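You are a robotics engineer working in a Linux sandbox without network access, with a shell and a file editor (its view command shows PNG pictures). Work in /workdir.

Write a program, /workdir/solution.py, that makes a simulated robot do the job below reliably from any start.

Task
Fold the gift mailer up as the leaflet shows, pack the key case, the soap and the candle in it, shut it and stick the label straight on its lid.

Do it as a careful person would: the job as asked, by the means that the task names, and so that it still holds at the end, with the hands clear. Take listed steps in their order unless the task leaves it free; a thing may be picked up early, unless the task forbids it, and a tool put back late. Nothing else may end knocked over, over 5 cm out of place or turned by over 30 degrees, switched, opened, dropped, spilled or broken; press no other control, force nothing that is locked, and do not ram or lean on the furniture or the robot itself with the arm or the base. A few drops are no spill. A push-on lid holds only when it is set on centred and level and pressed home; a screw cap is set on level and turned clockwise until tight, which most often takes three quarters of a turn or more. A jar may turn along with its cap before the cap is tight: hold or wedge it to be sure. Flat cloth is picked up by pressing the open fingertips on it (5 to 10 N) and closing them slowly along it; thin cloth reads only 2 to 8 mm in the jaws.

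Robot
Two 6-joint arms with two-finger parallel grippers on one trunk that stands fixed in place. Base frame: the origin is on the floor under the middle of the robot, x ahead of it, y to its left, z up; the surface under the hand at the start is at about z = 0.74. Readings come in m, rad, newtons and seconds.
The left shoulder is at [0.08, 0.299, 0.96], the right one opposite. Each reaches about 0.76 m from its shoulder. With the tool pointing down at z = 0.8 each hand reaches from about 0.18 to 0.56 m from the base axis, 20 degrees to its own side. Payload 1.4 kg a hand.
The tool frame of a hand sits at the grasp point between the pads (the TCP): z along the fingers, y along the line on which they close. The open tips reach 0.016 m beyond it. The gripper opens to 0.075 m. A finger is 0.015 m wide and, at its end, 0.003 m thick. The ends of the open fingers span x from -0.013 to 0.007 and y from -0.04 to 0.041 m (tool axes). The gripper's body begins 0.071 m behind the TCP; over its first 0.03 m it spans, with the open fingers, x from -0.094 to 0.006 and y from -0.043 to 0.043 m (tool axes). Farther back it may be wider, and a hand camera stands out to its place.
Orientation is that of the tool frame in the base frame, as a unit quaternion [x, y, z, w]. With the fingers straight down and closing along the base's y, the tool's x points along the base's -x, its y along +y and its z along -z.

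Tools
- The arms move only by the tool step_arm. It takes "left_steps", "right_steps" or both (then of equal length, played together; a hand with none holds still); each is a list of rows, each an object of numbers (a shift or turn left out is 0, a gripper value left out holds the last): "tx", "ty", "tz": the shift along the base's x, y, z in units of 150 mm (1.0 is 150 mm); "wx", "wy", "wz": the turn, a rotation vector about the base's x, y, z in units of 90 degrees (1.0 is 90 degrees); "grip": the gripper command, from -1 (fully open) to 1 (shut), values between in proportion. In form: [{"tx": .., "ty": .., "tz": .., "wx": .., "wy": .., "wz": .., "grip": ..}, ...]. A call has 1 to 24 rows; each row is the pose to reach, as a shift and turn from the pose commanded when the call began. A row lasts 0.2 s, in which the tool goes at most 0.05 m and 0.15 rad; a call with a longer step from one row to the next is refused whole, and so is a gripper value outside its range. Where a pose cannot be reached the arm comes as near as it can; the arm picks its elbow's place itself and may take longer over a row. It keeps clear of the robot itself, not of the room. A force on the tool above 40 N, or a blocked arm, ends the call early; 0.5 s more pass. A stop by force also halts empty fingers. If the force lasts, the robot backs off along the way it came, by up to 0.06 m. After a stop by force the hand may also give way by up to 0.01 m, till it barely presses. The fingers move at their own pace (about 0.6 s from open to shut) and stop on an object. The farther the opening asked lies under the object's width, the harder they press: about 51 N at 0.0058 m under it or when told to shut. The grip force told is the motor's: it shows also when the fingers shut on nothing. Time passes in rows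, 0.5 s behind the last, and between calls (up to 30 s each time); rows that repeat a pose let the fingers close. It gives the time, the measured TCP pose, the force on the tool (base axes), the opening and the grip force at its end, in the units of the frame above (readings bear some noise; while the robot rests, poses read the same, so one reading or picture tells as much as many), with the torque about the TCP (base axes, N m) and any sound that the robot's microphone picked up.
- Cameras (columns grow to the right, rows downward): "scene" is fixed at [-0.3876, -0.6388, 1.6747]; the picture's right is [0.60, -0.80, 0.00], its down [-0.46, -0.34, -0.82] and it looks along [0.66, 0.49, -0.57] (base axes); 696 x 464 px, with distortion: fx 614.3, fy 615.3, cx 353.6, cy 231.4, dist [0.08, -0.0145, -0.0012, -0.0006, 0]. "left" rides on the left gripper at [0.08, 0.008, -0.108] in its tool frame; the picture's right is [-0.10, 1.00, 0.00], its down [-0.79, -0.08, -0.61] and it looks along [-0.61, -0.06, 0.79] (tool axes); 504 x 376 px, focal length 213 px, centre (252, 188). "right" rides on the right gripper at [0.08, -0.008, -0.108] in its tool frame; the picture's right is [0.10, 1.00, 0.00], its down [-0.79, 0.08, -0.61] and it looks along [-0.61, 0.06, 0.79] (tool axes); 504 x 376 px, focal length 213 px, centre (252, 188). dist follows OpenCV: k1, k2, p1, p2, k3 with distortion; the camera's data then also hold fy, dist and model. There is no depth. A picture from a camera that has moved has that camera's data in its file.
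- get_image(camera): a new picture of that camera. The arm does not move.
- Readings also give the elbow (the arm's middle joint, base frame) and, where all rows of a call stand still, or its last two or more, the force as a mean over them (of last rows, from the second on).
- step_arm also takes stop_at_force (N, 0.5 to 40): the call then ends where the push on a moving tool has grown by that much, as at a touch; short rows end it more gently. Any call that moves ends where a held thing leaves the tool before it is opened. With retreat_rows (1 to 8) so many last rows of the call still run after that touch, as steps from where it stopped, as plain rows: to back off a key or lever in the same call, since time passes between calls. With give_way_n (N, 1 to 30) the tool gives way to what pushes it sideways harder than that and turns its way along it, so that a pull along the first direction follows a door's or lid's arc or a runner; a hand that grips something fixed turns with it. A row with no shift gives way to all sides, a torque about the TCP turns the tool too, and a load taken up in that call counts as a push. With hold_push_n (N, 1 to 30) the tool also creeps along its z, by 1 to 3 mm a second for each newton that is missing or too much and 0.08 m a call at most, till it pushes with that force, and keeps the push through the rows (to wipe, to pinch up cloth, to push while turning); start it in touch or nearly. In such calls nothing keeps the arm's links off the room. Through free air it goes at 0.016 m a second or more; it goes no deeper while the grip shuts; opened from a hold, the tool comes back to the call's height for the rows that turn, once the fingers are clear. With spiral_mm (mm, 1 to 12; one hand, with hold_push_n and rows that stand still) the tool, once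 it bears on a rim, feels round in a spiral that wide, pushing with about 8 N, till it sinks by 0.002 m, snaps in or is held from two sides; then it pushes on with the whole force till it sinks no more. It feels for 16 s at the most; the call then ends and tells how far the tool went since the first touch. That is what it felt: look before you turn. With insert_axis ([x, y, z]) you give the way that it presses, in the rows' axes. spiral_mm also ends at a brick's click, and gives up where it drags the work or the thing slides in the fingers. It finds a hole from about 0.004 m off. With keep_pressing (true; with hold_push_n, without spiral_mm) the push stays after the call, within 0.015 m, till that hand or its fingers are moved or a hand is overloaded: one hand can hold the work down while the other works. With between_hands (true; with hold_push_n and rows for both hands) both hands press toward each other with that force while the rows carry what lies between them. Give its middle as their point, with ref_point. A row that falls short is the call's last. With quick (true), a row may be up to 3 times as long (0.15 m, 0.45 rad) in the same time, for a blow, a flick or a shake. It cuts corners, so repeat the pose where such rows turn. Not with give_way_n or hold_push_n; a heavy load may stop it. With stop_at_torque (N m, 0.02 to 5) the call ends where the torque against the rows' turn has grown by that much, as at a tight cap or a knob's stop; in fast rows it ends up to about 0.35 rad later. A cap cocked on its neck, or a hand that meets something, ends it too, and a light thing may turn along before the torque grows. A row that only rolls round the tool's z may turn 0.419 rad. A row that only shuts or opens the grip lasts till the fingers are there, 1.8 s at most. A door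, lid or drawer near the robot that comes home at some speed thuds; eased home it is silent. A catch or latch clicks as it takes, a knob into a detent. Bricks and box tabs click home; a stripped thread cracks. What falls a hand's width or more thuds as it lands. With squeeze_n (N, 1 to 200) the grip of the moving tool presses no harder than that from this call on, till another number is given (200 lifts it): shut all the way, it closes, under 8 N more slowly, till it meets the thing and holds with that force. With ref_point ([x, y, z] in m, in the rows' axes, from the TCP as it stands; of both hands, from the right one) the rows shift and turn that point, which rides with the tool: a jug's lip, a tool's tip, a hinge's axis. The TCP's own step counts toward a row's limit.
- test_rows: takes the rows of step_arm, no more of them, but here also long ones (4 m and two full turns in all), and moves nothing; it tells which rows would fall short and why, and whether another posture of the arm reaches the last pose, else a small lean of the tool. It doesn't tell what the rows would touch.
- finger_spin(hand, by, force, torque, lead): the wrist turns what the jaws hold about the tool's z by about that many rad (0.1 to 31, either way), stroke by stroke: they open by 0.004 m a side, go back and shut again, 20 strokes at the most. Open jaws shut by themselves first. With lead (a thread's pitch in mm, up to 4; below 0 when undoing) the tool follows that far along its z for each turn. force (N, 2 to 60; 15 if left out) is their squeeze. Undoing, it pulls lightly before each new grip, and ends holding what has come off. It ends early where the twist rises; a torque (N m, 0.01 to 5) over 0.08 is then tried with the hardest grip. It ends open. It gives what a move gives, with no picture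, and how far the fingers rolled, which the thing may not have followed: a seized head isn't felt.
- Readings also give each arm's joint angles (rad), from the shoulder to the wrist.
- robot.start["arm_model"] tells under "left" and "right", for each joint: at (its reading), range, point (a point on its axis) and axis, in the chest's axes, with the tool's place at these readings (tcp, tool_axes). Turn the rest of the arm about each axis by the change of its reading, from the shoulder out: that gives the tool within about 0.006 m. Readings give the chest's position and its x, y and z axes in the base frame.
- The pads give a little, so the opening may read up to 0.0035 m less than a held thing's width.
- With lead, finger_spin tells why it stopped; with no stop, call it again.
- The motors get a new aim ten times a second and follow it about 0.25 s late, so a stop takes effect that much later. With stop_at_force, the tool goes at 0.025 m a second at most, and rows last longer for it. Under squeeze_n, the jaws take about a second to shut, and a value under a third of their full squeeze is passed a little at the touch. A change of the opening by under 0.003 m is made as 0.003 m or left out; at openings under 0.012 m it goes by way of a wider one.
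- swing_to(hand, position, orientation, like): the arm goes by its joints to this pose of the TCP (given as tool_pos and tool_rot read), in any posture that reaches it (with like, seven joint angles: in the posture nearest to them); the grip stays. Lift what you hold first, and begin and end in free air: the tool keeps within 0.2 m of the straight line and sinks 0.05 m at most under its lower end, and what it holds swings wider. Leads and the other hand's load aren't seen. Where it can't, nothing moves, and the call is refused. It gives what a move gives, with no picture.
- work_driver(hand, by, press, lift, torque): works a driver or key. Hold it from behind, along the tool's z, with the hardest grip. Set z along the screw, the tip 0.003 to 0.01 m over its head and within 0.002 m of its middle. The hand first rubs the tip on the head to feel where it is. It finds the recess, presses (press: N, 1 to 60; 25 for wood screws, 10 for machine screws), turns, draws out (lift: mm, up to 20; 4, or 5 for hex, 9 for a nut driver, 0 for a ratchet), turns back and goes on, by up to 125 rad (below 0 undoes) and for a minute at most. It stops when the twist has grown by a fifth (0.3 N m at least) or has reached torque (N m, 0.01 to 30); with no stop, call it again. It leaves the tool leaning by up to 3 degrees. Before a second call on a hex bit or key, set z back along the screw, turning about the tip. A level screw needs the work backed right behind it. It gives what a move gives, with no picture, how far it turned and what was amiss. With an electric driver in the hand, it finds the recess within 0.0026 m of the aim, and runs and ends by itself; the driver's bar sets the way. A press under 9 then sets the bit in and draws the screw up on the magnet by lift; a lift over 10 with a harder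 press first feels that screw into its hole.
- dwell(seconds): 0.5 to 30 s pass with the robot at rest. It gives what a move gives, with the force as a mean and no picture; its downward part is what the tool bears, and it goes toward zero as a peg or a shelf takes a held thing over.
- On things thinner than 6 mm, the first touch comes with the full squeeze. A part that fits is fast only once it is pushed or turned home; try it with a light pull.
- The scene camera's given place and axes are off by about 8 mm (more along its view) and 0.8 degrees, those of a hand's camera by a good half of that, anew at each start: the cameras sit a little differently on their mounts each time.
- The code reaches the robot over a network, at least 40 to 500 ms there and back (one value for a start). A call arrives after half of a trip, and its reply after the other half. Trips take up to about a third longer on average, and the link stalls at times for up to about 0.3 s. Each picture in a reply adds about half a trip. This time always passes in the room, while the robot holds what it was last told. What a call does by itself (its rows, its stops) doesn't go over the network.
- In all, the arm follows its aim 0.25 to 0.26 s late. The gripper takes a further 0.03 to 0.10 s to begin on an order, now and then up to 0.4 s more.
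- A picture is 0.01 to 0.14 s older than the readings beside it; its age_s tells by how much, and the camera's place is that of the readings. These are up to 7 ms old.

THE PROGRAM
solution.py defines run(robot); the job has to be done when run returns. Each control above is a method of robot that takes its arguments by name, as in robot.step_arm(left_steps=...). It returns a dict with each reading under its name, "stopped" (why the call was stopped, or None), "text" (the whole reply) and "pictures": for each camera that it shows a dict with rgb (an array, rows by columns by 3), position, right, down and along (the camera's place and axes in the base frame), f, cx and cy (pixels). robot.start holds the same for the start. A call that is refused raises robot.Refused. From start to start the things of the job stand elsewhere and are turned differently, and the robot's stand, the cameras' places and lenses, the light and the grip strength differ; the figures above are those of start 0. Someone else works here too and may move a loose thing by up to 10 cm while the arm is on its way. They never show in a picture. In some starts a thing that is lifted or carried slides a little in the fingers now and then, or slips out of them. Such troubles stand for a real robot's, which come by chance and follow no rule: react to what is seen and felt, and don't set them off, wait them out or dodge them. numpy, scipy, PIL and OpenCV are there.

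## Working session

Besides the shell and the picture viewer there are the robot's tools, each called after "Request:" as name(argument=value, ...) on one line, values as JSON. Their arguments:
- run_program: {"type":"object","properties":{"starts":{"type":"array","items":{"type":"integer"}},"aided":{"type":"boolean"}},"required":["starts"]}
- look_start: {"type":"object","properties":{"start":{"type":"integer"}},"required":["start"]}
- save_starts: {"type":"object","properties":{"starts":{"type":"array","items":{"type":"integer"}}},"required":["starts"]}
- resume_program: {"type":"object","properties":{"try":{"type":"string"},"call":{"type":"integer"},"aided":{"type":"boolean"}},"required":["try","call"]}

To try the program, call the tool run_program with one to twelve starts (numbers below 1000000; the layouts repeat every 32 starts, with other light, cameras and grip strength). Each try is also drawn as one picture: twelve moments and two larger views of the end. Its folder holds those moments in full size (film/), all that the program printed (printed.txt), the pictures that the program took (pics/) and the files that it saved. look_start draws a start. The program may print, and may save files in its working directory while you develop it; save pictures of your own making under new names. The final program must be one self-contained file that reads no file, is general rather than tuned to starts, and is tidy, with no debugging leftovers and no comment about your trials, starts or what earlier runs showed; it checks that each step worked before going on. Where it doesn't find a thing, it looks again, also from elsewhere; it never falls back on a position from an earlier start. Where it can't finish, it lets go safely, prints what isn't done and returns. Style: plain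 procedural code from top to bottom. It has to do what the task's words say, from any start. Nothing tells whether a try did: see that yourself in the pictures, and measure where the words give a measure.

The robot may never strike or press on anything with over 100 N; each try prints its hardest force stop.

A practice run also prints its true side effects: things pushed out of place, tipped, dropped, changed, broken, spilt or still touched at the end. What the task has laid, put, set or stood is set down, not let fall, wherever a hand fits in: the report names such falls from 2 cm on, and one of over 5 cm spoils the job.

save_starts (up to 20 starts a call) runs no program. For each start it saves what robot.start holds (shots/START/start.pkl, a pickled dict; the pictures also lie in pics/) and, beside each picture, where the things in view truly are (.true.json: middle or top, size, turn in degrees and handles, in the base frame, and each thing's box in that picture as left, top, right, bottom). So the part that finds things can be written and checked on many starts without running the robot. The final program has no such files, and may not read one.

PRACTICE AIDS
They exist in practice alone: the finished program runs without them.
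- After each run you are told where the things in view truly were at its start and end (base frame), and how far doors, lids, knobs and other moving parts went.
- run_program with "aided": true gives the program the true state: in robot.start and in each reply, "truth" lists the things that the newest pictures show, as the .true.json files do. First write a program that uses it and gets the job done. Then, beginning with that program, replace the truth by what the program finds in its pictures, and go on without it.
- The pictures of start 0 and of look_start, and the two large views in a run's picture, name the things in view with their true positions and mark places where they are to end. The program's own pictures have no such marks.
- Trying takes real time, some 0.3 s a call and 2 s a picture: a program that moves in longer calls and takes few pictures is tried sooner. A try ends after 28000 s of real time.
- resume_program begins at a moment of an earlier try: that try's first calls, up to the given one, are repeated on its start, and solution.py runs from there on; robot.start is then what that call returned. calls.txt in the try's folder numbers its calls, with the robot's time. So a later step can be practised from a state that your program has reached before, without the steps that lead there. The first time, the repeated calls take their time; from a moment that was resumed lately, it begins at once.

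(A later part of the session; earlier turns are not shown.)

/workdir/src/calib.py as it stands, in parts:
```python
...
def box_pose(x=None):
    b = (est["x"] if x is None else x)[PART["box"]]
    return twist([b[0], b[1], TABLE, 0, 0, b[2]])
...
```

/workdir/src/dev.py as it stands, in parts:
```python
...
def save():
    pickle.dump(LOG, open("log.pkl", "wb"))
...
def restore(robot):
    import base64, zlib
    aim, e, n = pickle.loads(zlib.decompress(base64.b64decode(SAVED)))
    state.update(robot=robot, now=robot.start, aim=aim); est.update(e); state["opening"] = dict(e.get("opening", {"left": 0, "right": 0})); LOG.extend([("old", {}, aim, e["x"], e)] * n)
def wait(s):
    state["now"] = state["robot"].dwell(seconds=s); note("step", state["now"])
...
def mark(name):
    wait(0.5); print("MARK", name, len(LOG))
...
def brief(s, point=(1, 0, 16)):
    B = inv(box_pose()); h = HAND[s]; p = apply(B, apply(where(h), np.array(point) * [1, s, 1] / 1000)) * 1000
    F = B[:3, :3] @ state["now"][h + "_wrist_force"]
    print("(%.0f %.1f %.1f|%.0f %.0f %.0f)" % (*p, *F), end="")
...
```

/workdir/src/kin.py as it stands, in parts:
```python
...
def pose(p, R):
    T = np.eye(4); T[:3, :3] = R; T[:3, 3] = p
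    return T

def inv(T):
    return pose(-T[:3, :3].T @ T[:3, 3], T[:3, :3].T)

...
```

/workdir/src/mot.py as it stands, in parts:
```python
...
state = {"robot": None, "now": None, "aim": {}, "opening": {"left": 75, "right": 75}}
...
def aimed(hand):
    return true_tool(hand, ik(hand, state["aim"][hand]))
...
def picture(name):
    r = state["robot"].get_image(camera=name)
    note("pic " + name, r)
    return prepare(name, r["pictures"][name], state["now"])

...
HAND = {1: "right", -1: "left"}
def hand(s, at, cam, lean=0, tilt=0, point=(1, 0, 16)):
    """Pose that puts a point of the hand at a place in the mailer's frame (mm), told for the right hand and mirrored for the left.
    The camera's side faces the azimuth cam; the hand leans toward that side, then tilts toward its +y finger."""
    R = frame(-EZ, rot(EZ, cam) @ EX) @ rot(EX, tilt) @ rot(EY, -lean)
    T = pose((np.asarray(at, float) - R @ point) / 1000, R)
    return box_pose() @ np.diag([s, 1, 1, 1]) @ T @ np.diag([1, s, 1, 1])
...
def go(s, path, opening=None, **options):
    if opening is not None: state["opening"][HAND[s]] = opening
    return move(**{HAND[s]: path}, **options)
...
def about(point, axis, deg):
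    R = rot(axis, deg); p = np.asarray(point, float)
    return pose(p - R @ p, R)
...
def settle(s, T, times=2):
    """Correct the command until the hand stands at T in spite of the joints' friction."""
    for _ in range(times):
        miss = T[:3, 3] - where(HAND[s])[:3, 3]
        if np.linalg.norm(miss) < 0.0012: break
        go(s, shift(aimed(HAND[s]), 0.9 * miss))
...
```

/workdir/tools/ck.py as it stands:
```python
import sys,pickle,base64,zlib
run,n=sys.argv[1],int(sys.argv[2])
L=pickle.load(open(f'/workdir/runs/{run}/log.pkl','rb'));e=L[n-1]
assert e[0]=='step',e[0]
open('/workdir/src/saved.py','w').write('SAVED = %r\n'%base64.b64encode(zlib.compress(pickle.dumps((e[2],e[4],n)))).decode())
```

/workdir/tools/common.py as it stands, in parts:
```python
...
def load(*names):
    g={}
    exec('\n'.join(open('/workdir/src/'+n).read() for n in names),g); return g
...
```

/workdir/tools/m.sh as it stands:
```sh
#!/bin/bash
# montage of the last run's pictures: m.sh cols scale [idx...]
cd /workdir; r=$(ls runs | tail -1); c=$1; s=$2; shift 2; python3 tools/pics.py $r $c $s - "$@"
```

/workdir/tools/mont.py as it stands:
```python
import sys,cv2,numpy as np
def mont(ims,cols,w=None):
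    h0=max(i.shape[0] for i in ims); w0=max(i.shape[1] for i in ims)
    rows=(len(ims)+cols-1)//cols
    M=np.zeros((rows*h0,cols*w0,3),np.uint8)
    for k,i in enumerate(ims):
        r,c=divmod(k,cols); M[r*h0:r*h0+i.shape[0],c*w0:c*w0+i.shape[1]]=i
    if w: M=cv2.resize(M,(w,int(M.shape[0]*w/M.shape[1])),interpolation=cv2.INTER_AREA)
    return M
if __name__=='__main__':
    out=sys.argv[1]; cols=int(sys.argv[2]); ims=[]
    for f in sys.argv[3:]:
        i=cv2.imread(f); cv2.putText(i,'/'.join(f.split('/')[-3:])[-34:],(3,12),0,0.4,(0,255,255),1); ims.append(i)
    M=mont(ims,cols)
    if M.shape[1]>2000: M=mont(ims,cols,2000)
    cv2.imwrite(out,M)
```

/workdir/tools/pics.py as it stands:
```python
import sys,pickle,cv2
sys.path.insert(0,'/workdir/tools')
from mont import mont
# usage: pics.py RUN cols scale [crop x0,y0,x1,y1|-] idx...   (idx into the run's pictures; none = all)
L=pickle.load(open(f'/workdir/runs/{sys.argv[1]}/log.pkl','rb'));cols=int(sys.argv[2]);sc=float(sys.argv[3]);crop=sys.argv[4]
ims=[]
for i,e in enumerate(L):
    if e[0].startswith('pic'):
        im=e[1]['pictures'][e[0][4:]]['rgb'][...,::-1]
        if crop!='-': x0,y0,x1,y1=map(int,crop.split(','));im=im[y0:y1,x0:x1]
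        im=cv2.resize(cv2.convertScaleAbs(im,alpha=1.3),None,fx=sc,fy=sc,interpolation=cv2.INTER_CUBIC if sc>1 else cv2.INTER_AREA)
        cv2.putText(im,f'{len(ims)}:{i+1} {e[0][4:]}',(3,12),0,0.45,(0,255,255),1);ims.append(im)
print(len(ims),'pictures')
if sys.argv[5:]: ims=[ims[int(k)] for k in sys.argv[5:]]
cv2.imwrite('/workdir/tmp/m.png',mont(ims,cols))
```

View /workdir/tmp/m.png

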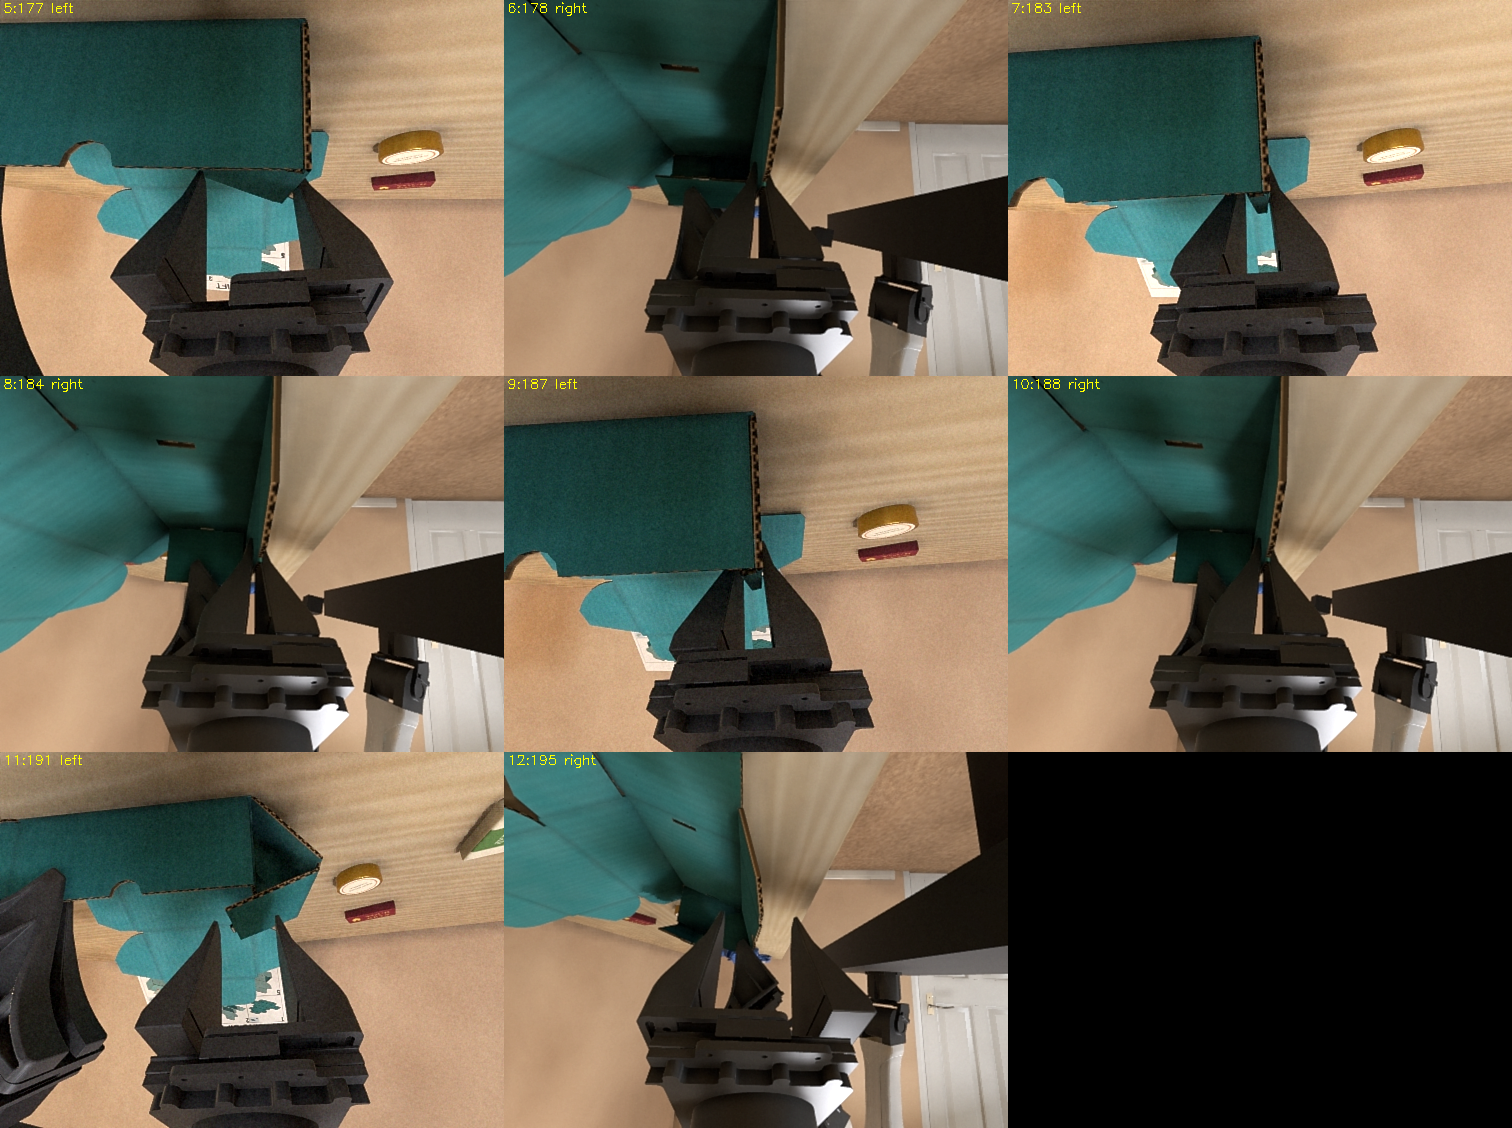

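```bash
cd /workdir; python3 tools/ck.py 035_start9 179; cat > src/p2.py <<'E'
def sw(s):
    n = HAND[s]; t = {k["name"][12:]: k for k in state["now"].get("truth", [])}
    print("<%s>" % " ".join(str(t.get(k, {}).get("now")) for k in (n + " outer wall", n + " wall top", n + " inner wall", n + " front ear", n + " back ear", "front wall", "back wall")), end=" ")
def run(robot):
  try:
    restore(robot); s = -1; h = HAND[s]
    S = lambda x, z, tilt, lean=30, o=0: (hand(s, (x, 5, z), -90, lean, -tilt, (1, -o / 2, 16)), o)
    H = aimed(HAND[-s])
    for z, lean, o in ((42, 35, 45), (28, 28, 40), (18, 25, 32), (14, 25, 24), (14, 25, 18), (14, 25, 14), (14, 25, 10)):
        go(s, S(90, z, 0, lean, o), step=0.005); sw(s); print(state["now"][h + "_opening"], state["now"][h + "_grip_force"])
    picture("left"); picture("right")
    go(s, S(85, 14, 0, 25, 0), step=0.002); sw(s); print(state["now"][h + "_opening"], state["now"][h + "_grip_force"]); wait(1); sw(s)
    picture("left"); picture("right")
    go(s, aimed(h), 30); sw(s); go(s, aimed(h) @ pose([0, 0, -0.09], np.eye(3))); sw(s); picture("left"); mark("closed")
    go(-s, H, 50); sw(s); go(-s, H @ pose([0, 0, -0.07], np.eye(3))); sw(s); picture("right"); picture("scene"); wait(5); sw(s)
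  finally: save()
E
tools/b.sh kin.py calib.py box.py mot.py dev.py saved.py p2.py; python3 tools/dry.py
```

```text
built
dry done
```

Request:
resume_program(try="035_start9", call=179, aided=true)

```text
start 9: the program ran to its end; ended at 375 s after 22 calls; force stops 0; side effects: none; picture: runs/036_start9/film.png
truly, at the start (base frame, m): gift mailer middle [0.353, 0.012, 0.741], turned -91.0 degrees; key case middle [0.653, 0.314, 0.748], turned 112.0 degrees; gift mailer inside top [0.357, 0.012, 0.743], turned -91.0 degrees; soap middle [0.425, 0.365, 0.748], turned 13.0 degrees; candle middle [0.485, 0.252, 0.749], turned -59.0 degrees; label middle [0.29, -0.354, 0.815], turned -105.0 degrees; label feeder middle [0.327, -0.364, 0.777], turned -105.0 degrees; gift mailer left inner wall middle [0.359, 0.21, 0.741], turned to -0.0 degrees (shut 90.0, open 0.0); gift mailer left wall top middle [0.358, 0.173, 0.741], turned to -0.0 degrees (shut 90.0, open 0.0); gift mailer left outer wall middle [0.357, 0.135, 0.741], turned to -0.0 degrees (shut 90.0, open 0.0); gift mailer left front ear middle [0.272, 0.122, 0.741], turned to -0.0 degrees (shut 90.0, open 0.0); gift mailer left back ear middle [0.441, 0.118, 0.741], turned to 0.0 degrees (shut 90.0, open 0.0); gift mailer front wall middle [0.268, 0.014, 0.741], turned to 0.0 degrees (shut 90.0, open 0.0); gift mailer left lid wing middle [0.526, 0.11, 0.741], turned to 0.0 degrees (shut 90.0, open 0.0); gift mailer back wall middle [0.44, 0.01, 0.741], turned to -0.0 degrees (shut 90.0, open 0.0); gift mailer right inner wall middle [0.348, -0.186, 0.741], turned to -0.0 degrees (shut 90.0, open 0.0)
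truly, at the end (base frame, m): gift mailer middle [0.378, 0.044, 0.741], turned -98.0 degrees; key case middle [0.653, 0.314, 0.748], turned 112.0 degrees; gift mailer inside top [0.382, 0.044, 0.743], turned -98.0 degrees; soap middle [0.425, 0.365, 0.748], turned 13.0 degrees; candle middle [0.491, 0.251, 0.749], turned -55.0 degrees; label middle [0.29, -0.354, 0.815], turned -105.0 degrees; gift mailer left wall top middle [0.391, 0.129, 0.811], turned to 79.7 degrees (shut 90.0, open 0.0); gift mailer left front ear middle [0.357, 0.133, 0.778], turned to 89.4 degrees (shut 90.0, open 0.0); gift mailer right front ear middle [0.308, -0.054, 0.774], turned to 1.0 degrees (shut 90.0, open 0.0); gift mailer left inner wall middle [0.39, 0.125, 0.778], turned to 99.6 degrees (shut 90.0, open 0.0); gift mailer left outer wall middle [0.391, 0.132, 0.776], turned to 89.5 degrees (shut 90.0, open 0.0); gift mailer front wall middle [0.322, 0.052, 0.775], turned to 81.3 degrees (shut 90.0, open 0.0); gift mailer right outer wall middle [0.361, -0.077, 0.742], turned to 0.2 degrees (shut 90.0, open 0.0); gift mailer right wall top middle [0.356, -0.115, 0.742], turned to 0.1 degrees (shut 90.0, open 0.0); gift mailer left back ear middle [0.468, 0.14, 0.765], turned to 0.2 degrees (shut 90.0, open 0.0); gift mailer right inner wall middle [0.35, -0.151, 0.742], turned to 0.1 degrees (shut 90.0, open 0.0)
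truly, parts that move: gift mailer left inner wall turns from 90 (shut) to 0 (open) degrees: -0 at the start, -0.2 to 108.5 on the way, 99.6 at the end; gift mailer left wall top turns from 90 (shut) to 0 (open) degrees: -0 at the start, -0.2 to 99.9 on the way, 79.7 at the end; gift mailer left outer wall turns from 90 (shut) to 0 (open) degrees: -0 at the start, -0 to 90.6 on the way, 89.5 at the end; gift mailer left front ear turns from 90 (shut) to 0 (open) degrees: -0 at the start, -0 to 96.6 on the way, 89.4 at the end; gift mailer left back ear turns from 90 (shut) to 0 (open) degrees: 0 at the start, 0 to 0.2 on the way, 0.2 at the end; gift mailer front wall turns from 90 (shut) to 0 (open) degrees: 0 at the start, 0 to 89.9 on the way, 81.3 at the end; gift mailer left lid wing turns from 90 (shut) to 0 (open) degrees: 0 at the start, 0 to 0.4 on the way, 0.4 at the end; gift mailer back wall turns from 90 (shut) to 0 (open) degrees: -0 at the start, -0 to 45.9 on the way, 44.8 at the end
<90.5 99.9 26.3 96.3 0.2 89.7 44.6> 0.0449 0.9
<90.5 99.4 43.7 95.3 0.2 89.7 44.6> 0.0403 0.7
<90.4 99.6 59.4 94.0 0.2 89.7 44.6> 0.0297 1.5
STOPPED 183 stopped in row 2 (left hand): the held thing left the tool; the commanded pose is now the measured one
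<89.1 82.8 84.0 89.4 0.2 89.7 44.7> 0.0238 0.9
<89.4 73.9 98.5 89.4 0.2 89.7 44.7> 0.0178 0.4
<90.0 69.4 108.5 90.3 0.2 89.7 44.8> 0.0116 4.9
<89.9 74.5 105.6 89.5 0.2 89.8 44.8> 0.0096 3.2
<90.0 74.5 105.8 89.5 0.2 89.7 44.8> 0.0086 58.2
<90.0 74.5 105.8 89.5 0.2 89.7 44.8> <89.7 78.4 100.9 89.5 0.2 89.7 44.8> <89.7 79.0 100.2 89.5 0.2 89.7 None> MARK closed 196
<89.5 79.7 99.6 89.4 0.2 81.3 None> <89.5 79.7 99.6 89.4 0.2 81.3 None> <89.5 79.7 99.6 89.4 0.2 81.3 None>
```

```bash
cd /workdir; python3 - <<'E'
import pickle
L=pickle.load(open('runs/036_start9/log.pkl','rb'))
for i in range(182,190):
    if L[i][0]=='step': print(i+1,[k for k in L[i][1].keys() if not k.startswith(('left','right','chest'))], [l for l in L[i][1]['text'].split('\n') if not l.startswith(('left','right','chest'))])
E
tools/m.sh 3 1.0
```

```text
183 ['stopped', 'text', 'time', 'stopped in row 2 (left hand)', 'truth', 'pictures'] ['time: 354.7', 'stopped in row 2 (left hand): the held thing left the tool; the commanded pose is now the measured one']
184 ['stopped', 'text', 'time', 'truth', 'pictures'] ['time: 356.1']
185 ['stopped', 'text', 'time', 'truth', 'pictures'] ['time: 357.0']
186 ['stopped', 'text', 'time', 'truth', 'pictures'] ['time: 358.4']
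189 ['stopped', 'text', 'time', 'truth', 'pictures'] ['time: 360.1']
190 ['stopped', 'text', 'time', 'truth', 'pictures'] ['time: 361.8']
7 pictures
```

View /workdir/tmp/m.png

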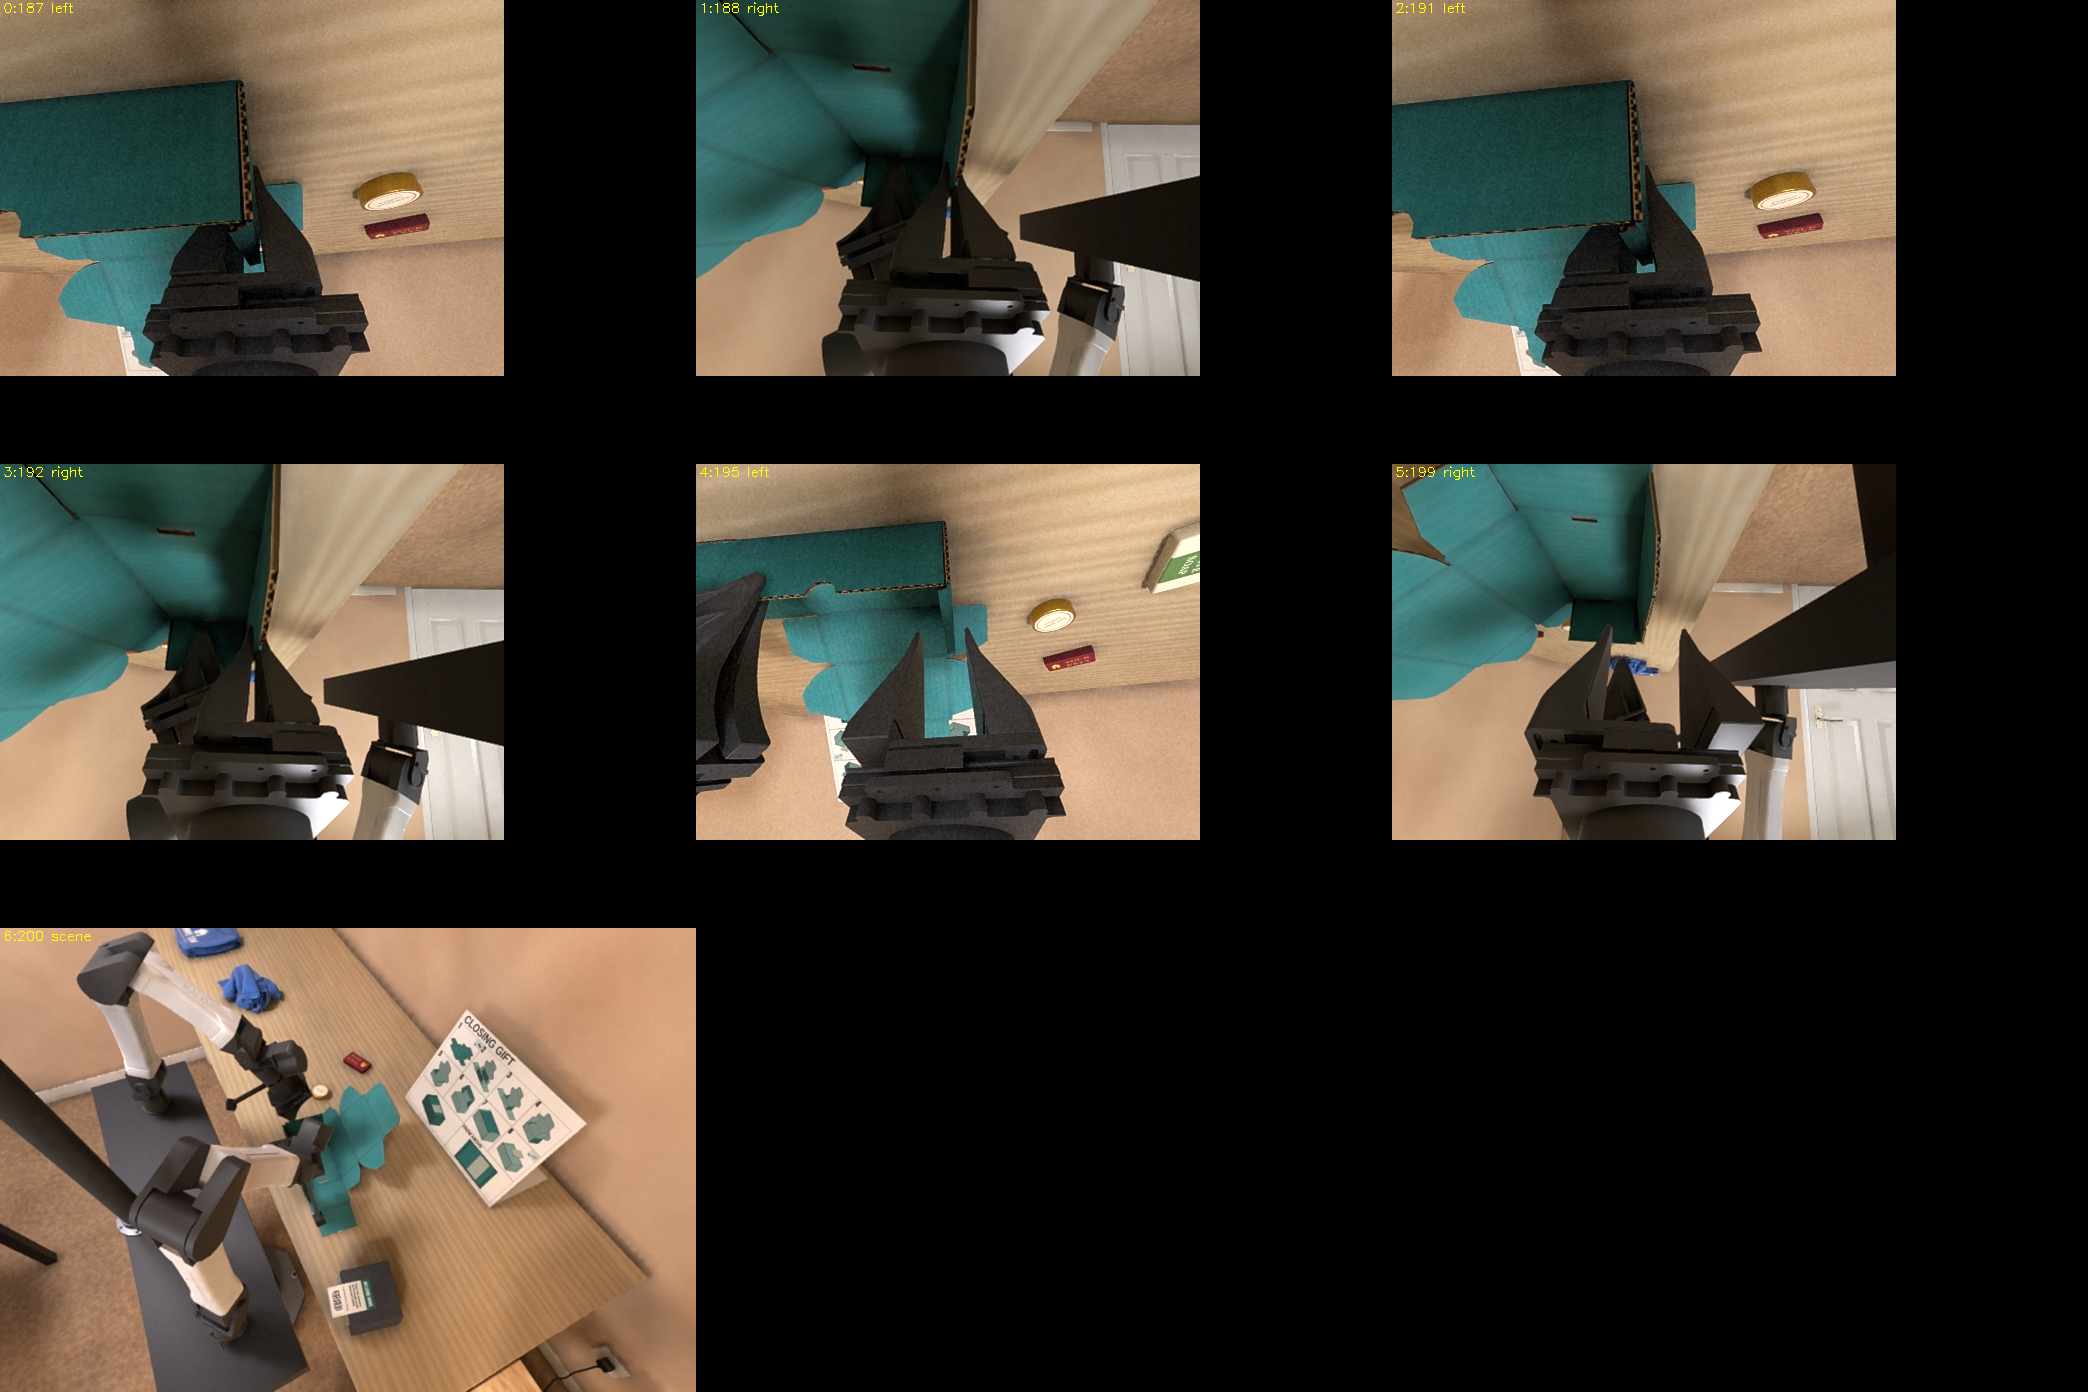

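```bash
cd /workdir
python3 tools/ck.py 036_start9 196; cat > src/p2.py <<'E'
def sw(s):
    n = HAND[s]; t = {k["name"][12:]: k for k in state["now"].get("truth", [])}
    print("<%s>" % " ".join(str(t.get(k, {}).get("now")) for k in (n + " outer wall", n + " wall top", n + " inner wall", n + " front ear", "front wall")), end=" ")
def run(robot):
  try:
    restore(robot); s = -1; h = HAND[s]
    H = aimed(HAND[-s])
    P = lambda z, o=0, x=83.5: (hand(s, (x, 0, z), -90, 15, 0), o)
    go(s, [P(95, 30), P(95)]); go(s, P(78)); settle(s, P(78)[0]); picture("right"); picture("left")
    for z in (72, 68, 64, 60, 56):
        go(s, P(z), step=0.002); sw(s); brief(s); print()
    picture("right"); go(s, P(95)); sw(s); print("released")
    S = lambda z, o: (hand(s, (85, 5, z), -90, 25, 0), o)
    go(s, [S(95, 30), S(14, 30)], step=0.02); go(s, S(14, 0), squeeze_n=10); wait(1); sw(s); print(state["now"][h + "_opening"])
    B = box_pose(); F = lambda d: B @ about([0, -0.0515, 0.0014], [1, 0, 0], d) @ inv(B) @ H
    for d in (10, 20, 30, 45, 55, 40, 30, 20, 10, 0):
        go(-s, F(d), step=0.004); sw(s); brief(-s); print()
    go(s, aimed(h), 30); go(s, aimed(h) @ pose([0, 0, -0.09], np.eye(3))); sw(s)
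    go(-s, H, 50); sw(s); picture("right"); picture("left")
  finally: save()
E
tools/b.sh kin.py calib.py box.py mot.py dev.py saved.py p2.py; python3 tools/dry.py
```

```text
built
line 501 right slack -0.04 row 3/3 wrist x=0.200
       go(-s, F(d), step=0.004); sw(s); brief(-s); print()
line 501 right slack -0.39 row 5/5 wrist x=0.157
       go(-s, F(d), step=0.004); sw(s); brief(-s); print()
line 501 right slack -0.57 row 3/3 wrist x=0.134
       go(-s, F(d), step=0.004); sw(s); brief(-s); print()
line 501 right slack -0.52 row 1/5 wrist x=0.141
       go(-s, F(d), step=0.004); sw(s); brief(-s); print()
line 501 right slack -0.20 row 1/3 wrist x=0.180
       go(-s, F(d), step=0.004); sw(s); brief(-s); print()
line 501 right slack 0.04 row 1/3 wrist x=0.210
       go(-s, F(d), step=0.004); sw(s); brief(-s); print()
dry done
```

Request:
resume_program(try="036_start9", call=196, aided=true)

```text
start 9: the program ran to its end; ended at 403 s after 30 calls; force stops 0; side effects: gift box front is still touched; picture: runs/037_start9/film.png
truly, at the start (base frame, m): gift mailer middle [0.353, 0.012, 0.741], turned -91.0 degrees; key case middle [0.653, 0.314, 0.748], turned 112.0 degrees; gift mailer inside top [0.357, 0.012, 0.743], turned -91.0 degrees; soap middle [0.425, 0.365, 0.748], turned 13.0 degrees; candle middle [0.485, 0.252, 0.749], turned -59.0 degrees; label middle [0.29, -0.354, 0.815], turned -105.0 degrees; label feeder middle [0.327, -0.364, 0.777], turned -105.0 degrees; gift mailer left inner wall middle [0.359, 0.21, 0.741], turned to -0.0 degrees (shut 90.0, open 0.0); gift mailer left wall top middle [0.358, 0.173, 0.741], turned to -0.0 degrees (shut 90.0, open 0.0); gift mailer left outer wall middle [0.357,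 0.135, 0.741], turned to -0.0 degrees (shut 90.0, open 0.0); gift mailer left front ear middle [0.272, 0.122, 0.741], turned to -0.0 degrees (shut 90.0, open 0.0); gift mailer left back ear middle [0.441, 0.118, 0.741], turned to 0.0 degrees (shut 90.0, open 0.0); gift mailer front wall middle [0.268, 0.014, 0.741], turned to 0.0 degrees (shut 90.0, open 0.0); gift mailer left lid wing middle [0.526, 0.11, 0.741], turned to 0.0 degrees (shut 90.0, open 0.0); gift mailer back wall middle [0.44, 0.01, 0.741], turned to -0.0 degrees (shut 90.0, open 0.0); gift mailer right inner wall middle [0.348, -0.186, 0.741], turned to -0.0 degrees (shut 90.0, open 0.0)
truly, at the end (base frame, m): gift mailer middle [0.373, 0.051, 0.755], turned -97.0 degrees; key case middle [0.653, 0.314, 0.748], turned 112.0 degrees; gift mailer inside top [0.377, 0.051, 0.756], turned -97.0 degrees; soap middle [0.425, 0.365, 0.748], turned 13.0 degrees; candle middle [0.491, 0.251, 0.749], turned -55.0 degrees; label middle [0.29, -0.354, 0.815], turned -105.0 degrees; gift mailer right front ear middle [0.32, -0.05, 0.801], turned to 1.1 degrees (shut 90.0, open 0.0); gift mailer left wall top middle [0.402, 0.134, 0.822], turned to 80.5 degrees (shut 90.0, open 0.0); gift mailer left front ear middle [0.365, 0.138, 0.794], turned to 89.5 degrees (shut 90.0, open 0.0); gift mailer front wall middle [0.333, 0.056, 0.802], turned to 90.4 degrees (shut 90.0, open 0.0); gift mailer left inner wall middle [0.392, 0.131, 0.79], turned to 98.9 degrees (shut 90.0, open 0.0); gift mailer left outer wall middle [0.393, 0.138, 0.788], turned to 89.7 degrees (shut 90.0, open 0.0); gift mailer right outer wall middle [0.358, -0.071, 0.756], turned to 0.6 degrees (shut 90.0, open 0.0); gift mailer right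 wall top middle [0.353, -0.108, 0.756], turned to 0.1 degrees (shut 90.0, open 0.0); gift mailer right back ear middle [0.437, -0.065, 0.758], turned to 1.0 degrees (shut 90.0, open 0.0); gift mailer left back ear middle [0.464, 0.149, 0.758], turned to 0.2 degrees (shut 90.0, open 0.0)
truly, parts that move: gift mailer left inner wall turns from 90 (shut) to 0 (open) degrees: -0 at the start, -0 to 108.5 on the way, 98.9 at the end; gift mailer left wall top turns from 90 (shut) to 0 (open) degrees: -0 at the start, -0 to 99.9 on the way, 80.5 at the end; gift mailer left outer wall turns from 90 (shut) to 0 (open) degrees: -0 at the start, -0 to 90.5 on the way, 89.7 at the end; gift mailer left front ear turns from 90 (shut) to 0 (open) degrees: -0 at the start, -0 to 96.5 on the way, 89.5 at the end; gift mailer left back ear turns from 90 (shut) to 0 (open) degrees: 0 at the start, 0 to 0.2 on the way, 0.2 at the end; gift mailer front wall turns from 90 (shut) to 0 (open) degrees: 0 at the start, 0 to 91.1 on the way, 90.4 at the end; gift mailer left lid wing turns from 90 (shut) to 0 (open) degrees: 0 at the start, 0 to 0.4 on the way, 0.3 at the end; gift mailer back wall turns from 90 (shut) to 0 (open) degrees: -0 at the start, -0 to 44.8 on the way, 44.7 at the end
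SOUND 202 ['heard: click']
<89.7 80.7 98.6 89.5 89.7> (-83 -0.5 74.1|-0 -1 2)
<89.6 92.1 87.3 89.5 89.7> (-83 -1.0 71.8|-1 -0 9)
<90.0 94.8 84.6 89.5 89.7> (-83 -1.2 70.5|-0 -1 16)
<90.2 94.8 84.6 89.7 89.6> (-83 -1.0 69.5|-1 -4 24)
<90.3 94.8 84.6 89.8 89.6> (-83 -2.7 66.4|-0 -3 28)
<89.6 94.7 84.7 89.5 89.7> released
<89.8 94.2 86.2 89.5 89.8> 0.0092
<89.8 94.1 86.4 89.5 84.0> (43 -67.2 49.8|-1 3 4)
<89.9 92.1 88.3 89.5 83.4> (42 -74.7 46.9|9 -3 18)
<89.9 89.1 91.3 89.5 82.6> (41 -80.1 44.5|12 -6 21)
<89.8 84.1 96.2 89.6 81.5> (39 -83.2 42.6|12 -6 20)
<89.7 82.1 98.2 90.0 81.0> (39 -83.2 42.5|9 -5 19)
<89.7 79.5 100.8 89.7 80.8> (39 -79.9 45.4|-4 2 0)
<90.3 79.2 101.1 89.9 83.7> (41 -75.0 50.4|0 1 -0)
<90.3 79.2 101.1 89.9 89.1> (42 -68.6 55.5|4 -1 1)
<90.3 79.2 101.1 89.8 90.8> (41 -62.4 60.5|3 -2 1)
<90.3 79.3 101.0 89.8 91.1> (41 -53.4 63.8|4 -5 3)
<89.7 80.4 98.9 89.5 91.1> <89.7 80.5 98.9 89.5 90.4>
```

```bash
cd /workdir
sed -n '/^def run/,$p' runs/031_start9/solution.py; grep -n "MARK" runs/031_start9/printed.txt; head -c 1500 runs/031_start9/printed.txt; sed -n '/^def run/,$p' runs/027_start9/solution.py; cat src/p1.py
```

```text
def run(robot):
  try:
    restore(robot); globals()["CHECK"] = True
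    est["D"] = np.array([[0.99994, -0.01058, 0.0, 0.00702], [0.01058, 0.99994, 0.0, -0.01117], [0.0, 0.0, 1.0, 0.0], [0.0, 0.0, 0.0, 1.0]])
    back = lambda b: about([0, .0515, .0014], [-1, 0, 0], b)
    front = lambda f: about([0, -.0515, .0014], [-1, 0, 0], f)
    pitch = lambda a: about([.055, .283, 0], [-1, 0, 0], a)
    B1 = place(0.37, 0.04, -75); assume(B1)
    grip = inv(B1) @ hand(1, (50, -99.5, 1.4), 0, 42, 90)
    M = pitch(45) @ about([.055, 0, 0], [0, 1, 0], 10)
    A = B1 @ M @ inv(B1) @ hand(-1, (208, 22, 1.4), -90, 20, -90)
    G = B1 @ M @ grip; back_off = pose([0, 0, -0.05], np.eye(3)); low = pose([0, 0.015, 0], np.eye(3))
    move(left=A, step=0.02); tell("lift")
    go(1, [G @ low @ back_off, G @ low], 75); go(1, G @ low, 0); print(state["now"]["right_opening"]); tell("grip")
    go(-1, A, 30); go(-1, [A @ back_off, shift(A @ back_off, [0, 0, 0.03]), hand(-1, (230, 60, 200), -30, 25, -15)])
    B2 = place(0.355, 0.04, -90); assume(B2)
    go(1, [place(0.37, 0.04, -80) @ pitch(22) @ front(28) @ grip, place(0.365, 0.04, -85) @ pitch(8) @ front(58) @ grip, shift(B2 @ front(80) @ grip, [0, 0, 0.009])], step=0.015, turn=0.08)
    for k in range(6):
        go(1, shift(aimed("right"), [0, 0, -0.003])); brief(1)
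        if state["now"]["right_wrist_force"][2] > 5: break
    picture("scene"); tell("flat"); F = tlook(); B = box_pose()
    grip = inv(B @ front(F["front"])) @ where("right"); print(apply(grip, TIP) * 1000, grip[:3, 1])
    pin = lambda z: hand(-1, (10, 100, z), 0, 40, -25)
    go(-1, [pin(60), pin(15)], 0); go(-1, pin(-5), step=0.006); brief(-1); mark("pinned")
    for b in (28, 50, 70, 90, 100, 106):
        T = B @ back(b) @ front(min(80, 108 - b)) @ grip
        go(1, T, step=0.008)
        if b > 95: settle(1, T)
        brief(1); print(apply(inv(B) @ T, TIP) * 1000, end=""); brief(-1); tell(b)
    picture("scene"); go(1, B @ back(88) @ front(15) @ grip)
    go(-1, [pin(12), pin(12) @ pose([0, 0, -0.12], np.eye(3)), hand(-1, (230, 60, 200), -30, 25, -15)]); tell("free")
    go(1, [shift(B @ back(b) @ front(f) @ grip, [0, 0, 0.004]) for b, f in ((60, 30), (30, 60), (0, 85))], step=0.015); tell("down")
    for f in (90, 100, 106, 90):
        T = B @ front(f) @ grip; go(1, T, step=0.008, turn=0.06); brief(1); tell(f)
    mark("walls"); picture("scene"); tell()
  finally: save()
11:(-4 96.3 4.9|-2 -5 9)MARK pinned 77
lift [5 79 193|-40 14 -6.1] li=-2 lt=-2
0.0026
grip [6 82 197|-45 9 -3.7] li=-4 lo=8 lt=-3
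JOINT LIMIT left [-0.47, 0.63, 1.38, 1.56, 0.54, -0.01]
JOINT LIMIT left [-0.45, 0.63, 1.35, 1.57, 0.58, -0.11]
JOINT LIMIT left [-0.43, 0.62, 1.34, 1.57, 0.63, -0.19]
JOINT LIMIT left [-0.4, 0.6, 1.34, 1.56, 0.67, -0.27]
JOINT LIMIT left [-0.38, 0.57, 1.35, 1.54, 0.72, -0.35]
(46 -52.7 59.5|0 0 1)(47 -53.1 56.7|-1 -0 2)(46 -53.3 53.0|-0 -0 3)(46 -53.6 50.7|-0 -0 2)(45 -52.5 48.7|3 -3 9)flat [-1 15 3|0 2 2.0] lo=-2 lt=-3 ro=2 fr=76 rbe=2
[  43.  -101.6   -4. ] [-0. -0. -1.]
(-4 96.3 4.9|-2 -5 9)MARK pinned 77
(43 -32.5 100.0|3 -3 -1)[ 43.  -29.1  99.1](-2 95.8 7.2|-0 -0 8)28 [0 3 31|-25 -0 0.1] lo=-2 lt=-3 fr=84 ba=17 li=7
(44 -10.2 130.9|0 -4 0)[ 43.   -4.4 129.6](-1 96.3 7.5|-0 0 9)50 [0 14 47|-45 0 0.1] lo=-2 lt=-3 fr=65 ba=36 li=9
(44 16.1 148.6|2 -7 -0)[ 43.   26.6 147.5](-1 96.8 7.4|-0 1 8)70 [-0 26 57|-62 0 0.2] lo=-2 lt=-3 fr=49 ba=54 li=9
(44 49.8 155.8|3 -7 -0)[ 43.   61.8 153.7](-1 97.2 6.7|-0 1 7)90 [-0 42 60|-81 -0 -0.0] lt=-3 fr=31 ba=75 li=6
(43 78.0 153.1|0 3 1)[ 43.   79.7 152.1](-2 97.2 6.2|-1 -1 7)100 [-0 55 57|-97 -0 -0.1] lt=-3 fr=17 ba=94 li=3
(44 88.6 149.8|4 -7 -1)[ 43.   90.2 149.7](-2 97.3 6.0|-1 1 8)106 [-0 61 55|-103 -0 -0.2] lt=-3 fr=11 ba=100 li=2
Traceback (most recent call last):
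back = lambda b: about([0, .0515, .0014], [-1, 0, 0], b)
front = lambda f: about([0, -.0515, .0014], [-1, 0, 0], f)
def away(s): return hand(s, (230, -20, 200), -90, 10, -10)
def carry(s, B1, lift=0.004):
    A = aimed(HAND[s]); T = B1 @ inv(box_pose()) @ A
    go(s, [shift(A, [0, 0, lift]), shift(T, [0, 0, lift]), T], step=0.015); assume(B1)
def ears(s):
    def P(e, a, r=35, z=37):
        sn, cs = sincos(a)
        return hand(s, (85 + r * cs + 3 * sn, e * (51.5 - r * sn + 3 * cs), z), 180, -40, 12 * e, (4, 0, 15))
    swing(HAND[s], P(-1, -10, 110, 130))
    for e in (-1, 1):
        go(s, [P(e, -12, 85, 60), P(e, -18, 65), P(e, -18)], 0)
        go(s, [P(e, a) for a in (0, 25, 50, 75, 90, 103)], step=0.008); brief(s, (4, 0, 15)); tell("ear")
        go(s, [P(e, 70), P(e, 30, 70, 50)]); tell()
    go(s, P(1, 10, 130, 130))
def run(robot):
  try:
    restore(robot); globals()["CHECK"] = True
    B = box_pose(); grip = inv(B @ back(88) @ front(15)) @ aimed("right")
    go(-1, [hand(-1, (10, 100, 12), 0, 40, -25), hand(-1, (110, 105, 50), 0, 35, -20), hand(-1, (230, 105, 130), -10, 25, -5), away(-1)]); tell("free")
    go(1, [shift(B @ back(b) @ front(f) @ grip, [0, 0, 0.004]) for b, f in ((60, 30), (30, 60), (0, 85))], step=0.015); tell("down")
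    for f in (90, 100, 106, 90):
        T = B @ front(f) @ grip; go(1, T, step=0.008, turn=0.06); brief(1); tell(f)
    tlook("scene"); carry(1, place(0.38, 0.04, -97)); picture("left"); tlook("scene"); mark("walls")
    ears(-1); picture("left"); swing("left", away(-1))
    A = aimed("right"); go(1, A, 40); go(1, [A @ pose([0, 0, -0.05], np.eye(3)), away(1)]); tlook("scene"); tell("released")
    H = hand(-1, (50, -51.5, 49), 0, 42, 0)
    go(-1, [H @ pose([0, 0, -0.06], np.eye(3)), H], 45); go(-1, H, 0); print(state["now"]["left_opening"]); tlook("scene")
    carry(-1, place(0.38, 0.04, -80)); tlook("scene")
    ears(1); picture("right"); swing("right", away(1)); tlook("scene"); mark("ears"); tell()
  finally: save()
```

```bash
cd /workdir; cat tools/common.py tools/pics.py; python3 - <<'E'
import pickle
for r in ['031_start9','032_start9','033_start9','035_start9','036_start9']:
    L=pickle.load(open(f'/workdir/runs/{r}/log.pkl','rb'))
    print(r,[(i+1,e[0][4:]) for i,e in enumerate(L) if e[0].startswith('pic')])
print(L[-2][1].keys()); print([e for e in L if e[0]=='pic left'][-1][1].keys())
print([ (t['name'],{k:v for k,v in t.items() if k!='name'}) for t in L[-1][1]['truth'][:4]])
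E
sed -n 45,62p runs/031_start9/calls.txt
```

```text
import sys,pickle,json,glob,os
sys.path.insert(0,'/workdir/tools')
from mont import mont
def load(*names):
    g={}
    exec('\n'.join(open('/workdir/src/'+n).read() for n in names),g); return g
import numpy as np
np.set_printoptions(precision=2,suppress=True,linewidth=170)
CEN={'':(0,0),' inside':(0,4),' back wall':(0,86),' front wall':(0,-86),' lid':(0,170.3),' tuck flap':(0,251)}
for s,n in((-1,' left'),(1,' right')):
    CEN.update({n+' back ear':(107.6*s,84.6),n+' front ear':(107.6*s,-84.6),n+' inner wall':(197.85*s,0),n+' lid wing':(102.2*s,170),n+' outer wall':(122.9*s,0),n+' wall top':(160.9*s,0)})
def true_flat(things):
    A=[];B=[]
    for t in things:
        k=t['name'][11:]
        if t['name'].startswith('gift mailer') and k in CEN: A.append(np.array(CEN[k])/1000);B.append(t.get('centre',t.get('top'))[:2])
    A=np.array(A);B=np.array(B);a=A-A.mean(0);b=B-B.mean(0)
    y=np.arctan2((a[:,0]*b[:,1]-a[:,1]*b[:,0]).sum(),(a*b).sum())
    R=np.array([[np.cos(y),-np.sin(y),0],[np.sin(y),np.cos(y),0],[0,0,1]]);M=np.eye(4);M[:3,:3]=R;M[:2,3]=B.mean(0)-R[:2,:2]@A.mean(0);M[2,3]=0.74
    return M
def start_truth(s): return json.load(open(f'/workdir/shots/{s}/pics/000_scene.true.json'))['things']
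import cv2
def scatter(x,y,c=None,w=270,h=140,line=False,title=''):
    im=np.full((h,w,3),255,'u1');x=np.array(x,float);y=np.array(y,float)
    x0,x1,y0,y1=x.min(),x.max()+1e-9,y.min(),y.max()+1e-9
    X=lambda v:int(40+(v-x0)/(x1-x0)*(w-48));Y=lambda v:int(h-16-(v-y0)/(y1-y0)*(h-24))
    if x0<0<x1: cv2.line(im,(X(0),0),(X(0),h),(200,200,200))
    if y0<0<y1: cv2.line(im,(0,Y(0)),(w,Y(0)),(200,200,200))
    col={'r':(0,0,255),'b':(255,0,0),'g':(0,160,0),'k':(0,0,0)}
    for i in range(len(x)): cv2.circle(im,(X(x[i]),Y(y[i])),2,col[c[i]] if c else (0,0,0),-1)
    for t,p in((f'{y1:.2f}',(0,12)),(f'{y0:.2f}',(0,h-16)),(f'{x0:.2f}',(36,h-3)),(f'{x1:.2f}',(w-40,h-3)),(title,(w//2-30,h-3))): cv2.putText(im,t,p,0,0.35,(0,0,0))
    cv2.rectangle(im,(0,0),(w-1,h-1),(128,128,128));return im
import sys,pickle,cv2
sys.path.insert(0,'/workdir/tools')
from mont import mont
# usage: pics.py RUN cols scale [crop x0,y0,x1,y1|-] idx...   (idx into the run's pictures; none = all)
L=pickle.load(open(f'/workdir/runs/{sys.argv[1]}/log.pkl','rb'));cols=int(sys.argv[2]);sc=float(sys.argv[3]);crop=sys.argv[4]
ims=[]
for i,e in enumerate(L):
    if e[0].startswith('pic'):
        im=e[1]['pictures'][e[0][4:]]['rgb'][...,::-1]
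        if crop!='-': x0,y0,x1,y1=map(int,crop.split(','));im=im[y0:y1,x0:x1]
        im=cv2.resize(cv2.convertScaleAbs(im,alpha=1.3),None,fx=sc,fy=sc,interpolation=cv2.INTER_CUBIC if sc>1 else cv2.INTER_AREA)
        cv2.putText(im,f'{len(ims)}:{i+1} {e[0][4:]}',(3,12),0,0.45,(0,255,255),1);ims.append(im)
print(len(ims),'pictures')
if sys.argv[5:]: ims=[ims[int(k)] for k in sys.argv[5:]]
cv2.imwrite('/workdir/tmp/m.png',mont(ims,cols))
031_start9 [(72, 'scene'), (98, 'scene')]
032_start9 [(113, 'scene'), (117, 'left'), (118, 'scene'), (136, 'left'), (142, 'scene'), (148, 'scene'), (152, 'scene'), (169, 'right'), (171, 'scene')]
033_start9 [(123, 'left'), (158, 'left')]
035_start9 [(160, 'scene'), (165, 'left'), (166, 'right'), (172, 'left'), (173, 'right'), (177, 'left'), (178, 'right'), (183, 'left'), (184, 'right'), (187, 'left'), (188, 'right'), (191, 'left'), (195, 'right'), (196, 'scene')]
036_start9 [(187, 'left'), (188, 'right'), (191, 'left'), (192, 'right'), (195, 'left'), (199, 'right'), (200, 'scene')]
dict_keys(['stopped', 'text', 'taken', 'truth', 'pictures'])
dict_keys(['stopped', 'text', 'taken', 'truth', 'pictures'])
[('gift mailer', {'centre': [0.378, 0.044, 0.741], 'size': [0.176, 0.103, 0.003], 'yaw': -98.0, 'tilt': 0, 'foot_top_z': [0.74, 0.743]}), ('key case', {'centre': [0.653, 0.314, 0.748], 'size': [0.085, 0.048, 0.017], 'yaw': 112.0, 'tilt': 0, 'foot_top_z': [0.74, 0.757]}), ('gift mailer inside', {'top': [0.382, 0.044, 0.743], 'size': [0.132, 0.076], 'yaw': -98.0}), ('soap', {'centre': [0.425, 0.365, 0.748], 'size': [0.075, 0.046, 0.017], 'yaw': 13.0, 'tilt': 0, 'foot_top_z': [0.74, 0.757]})]
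45 65.3 s step_arm
46 67.4 s step_arm
47 68.3 s swing_to
48 69.2 s step_arm
49 71.1 s step_arm
50 71.2 s test_rows
51 73.9 s step_arm
52 74.2 s test_rows
53 77.8 s step_arm
54 78.0 s test_rows
55 79.3 s step_arm
56 79.5 s test_rows
57 80.6 s step_arm
58 80.8 s test_rows
59 85.2 s step_arm
60 85.5 s test_rows
61 89.5 s step_arm
62 89.7 s test_rows
```

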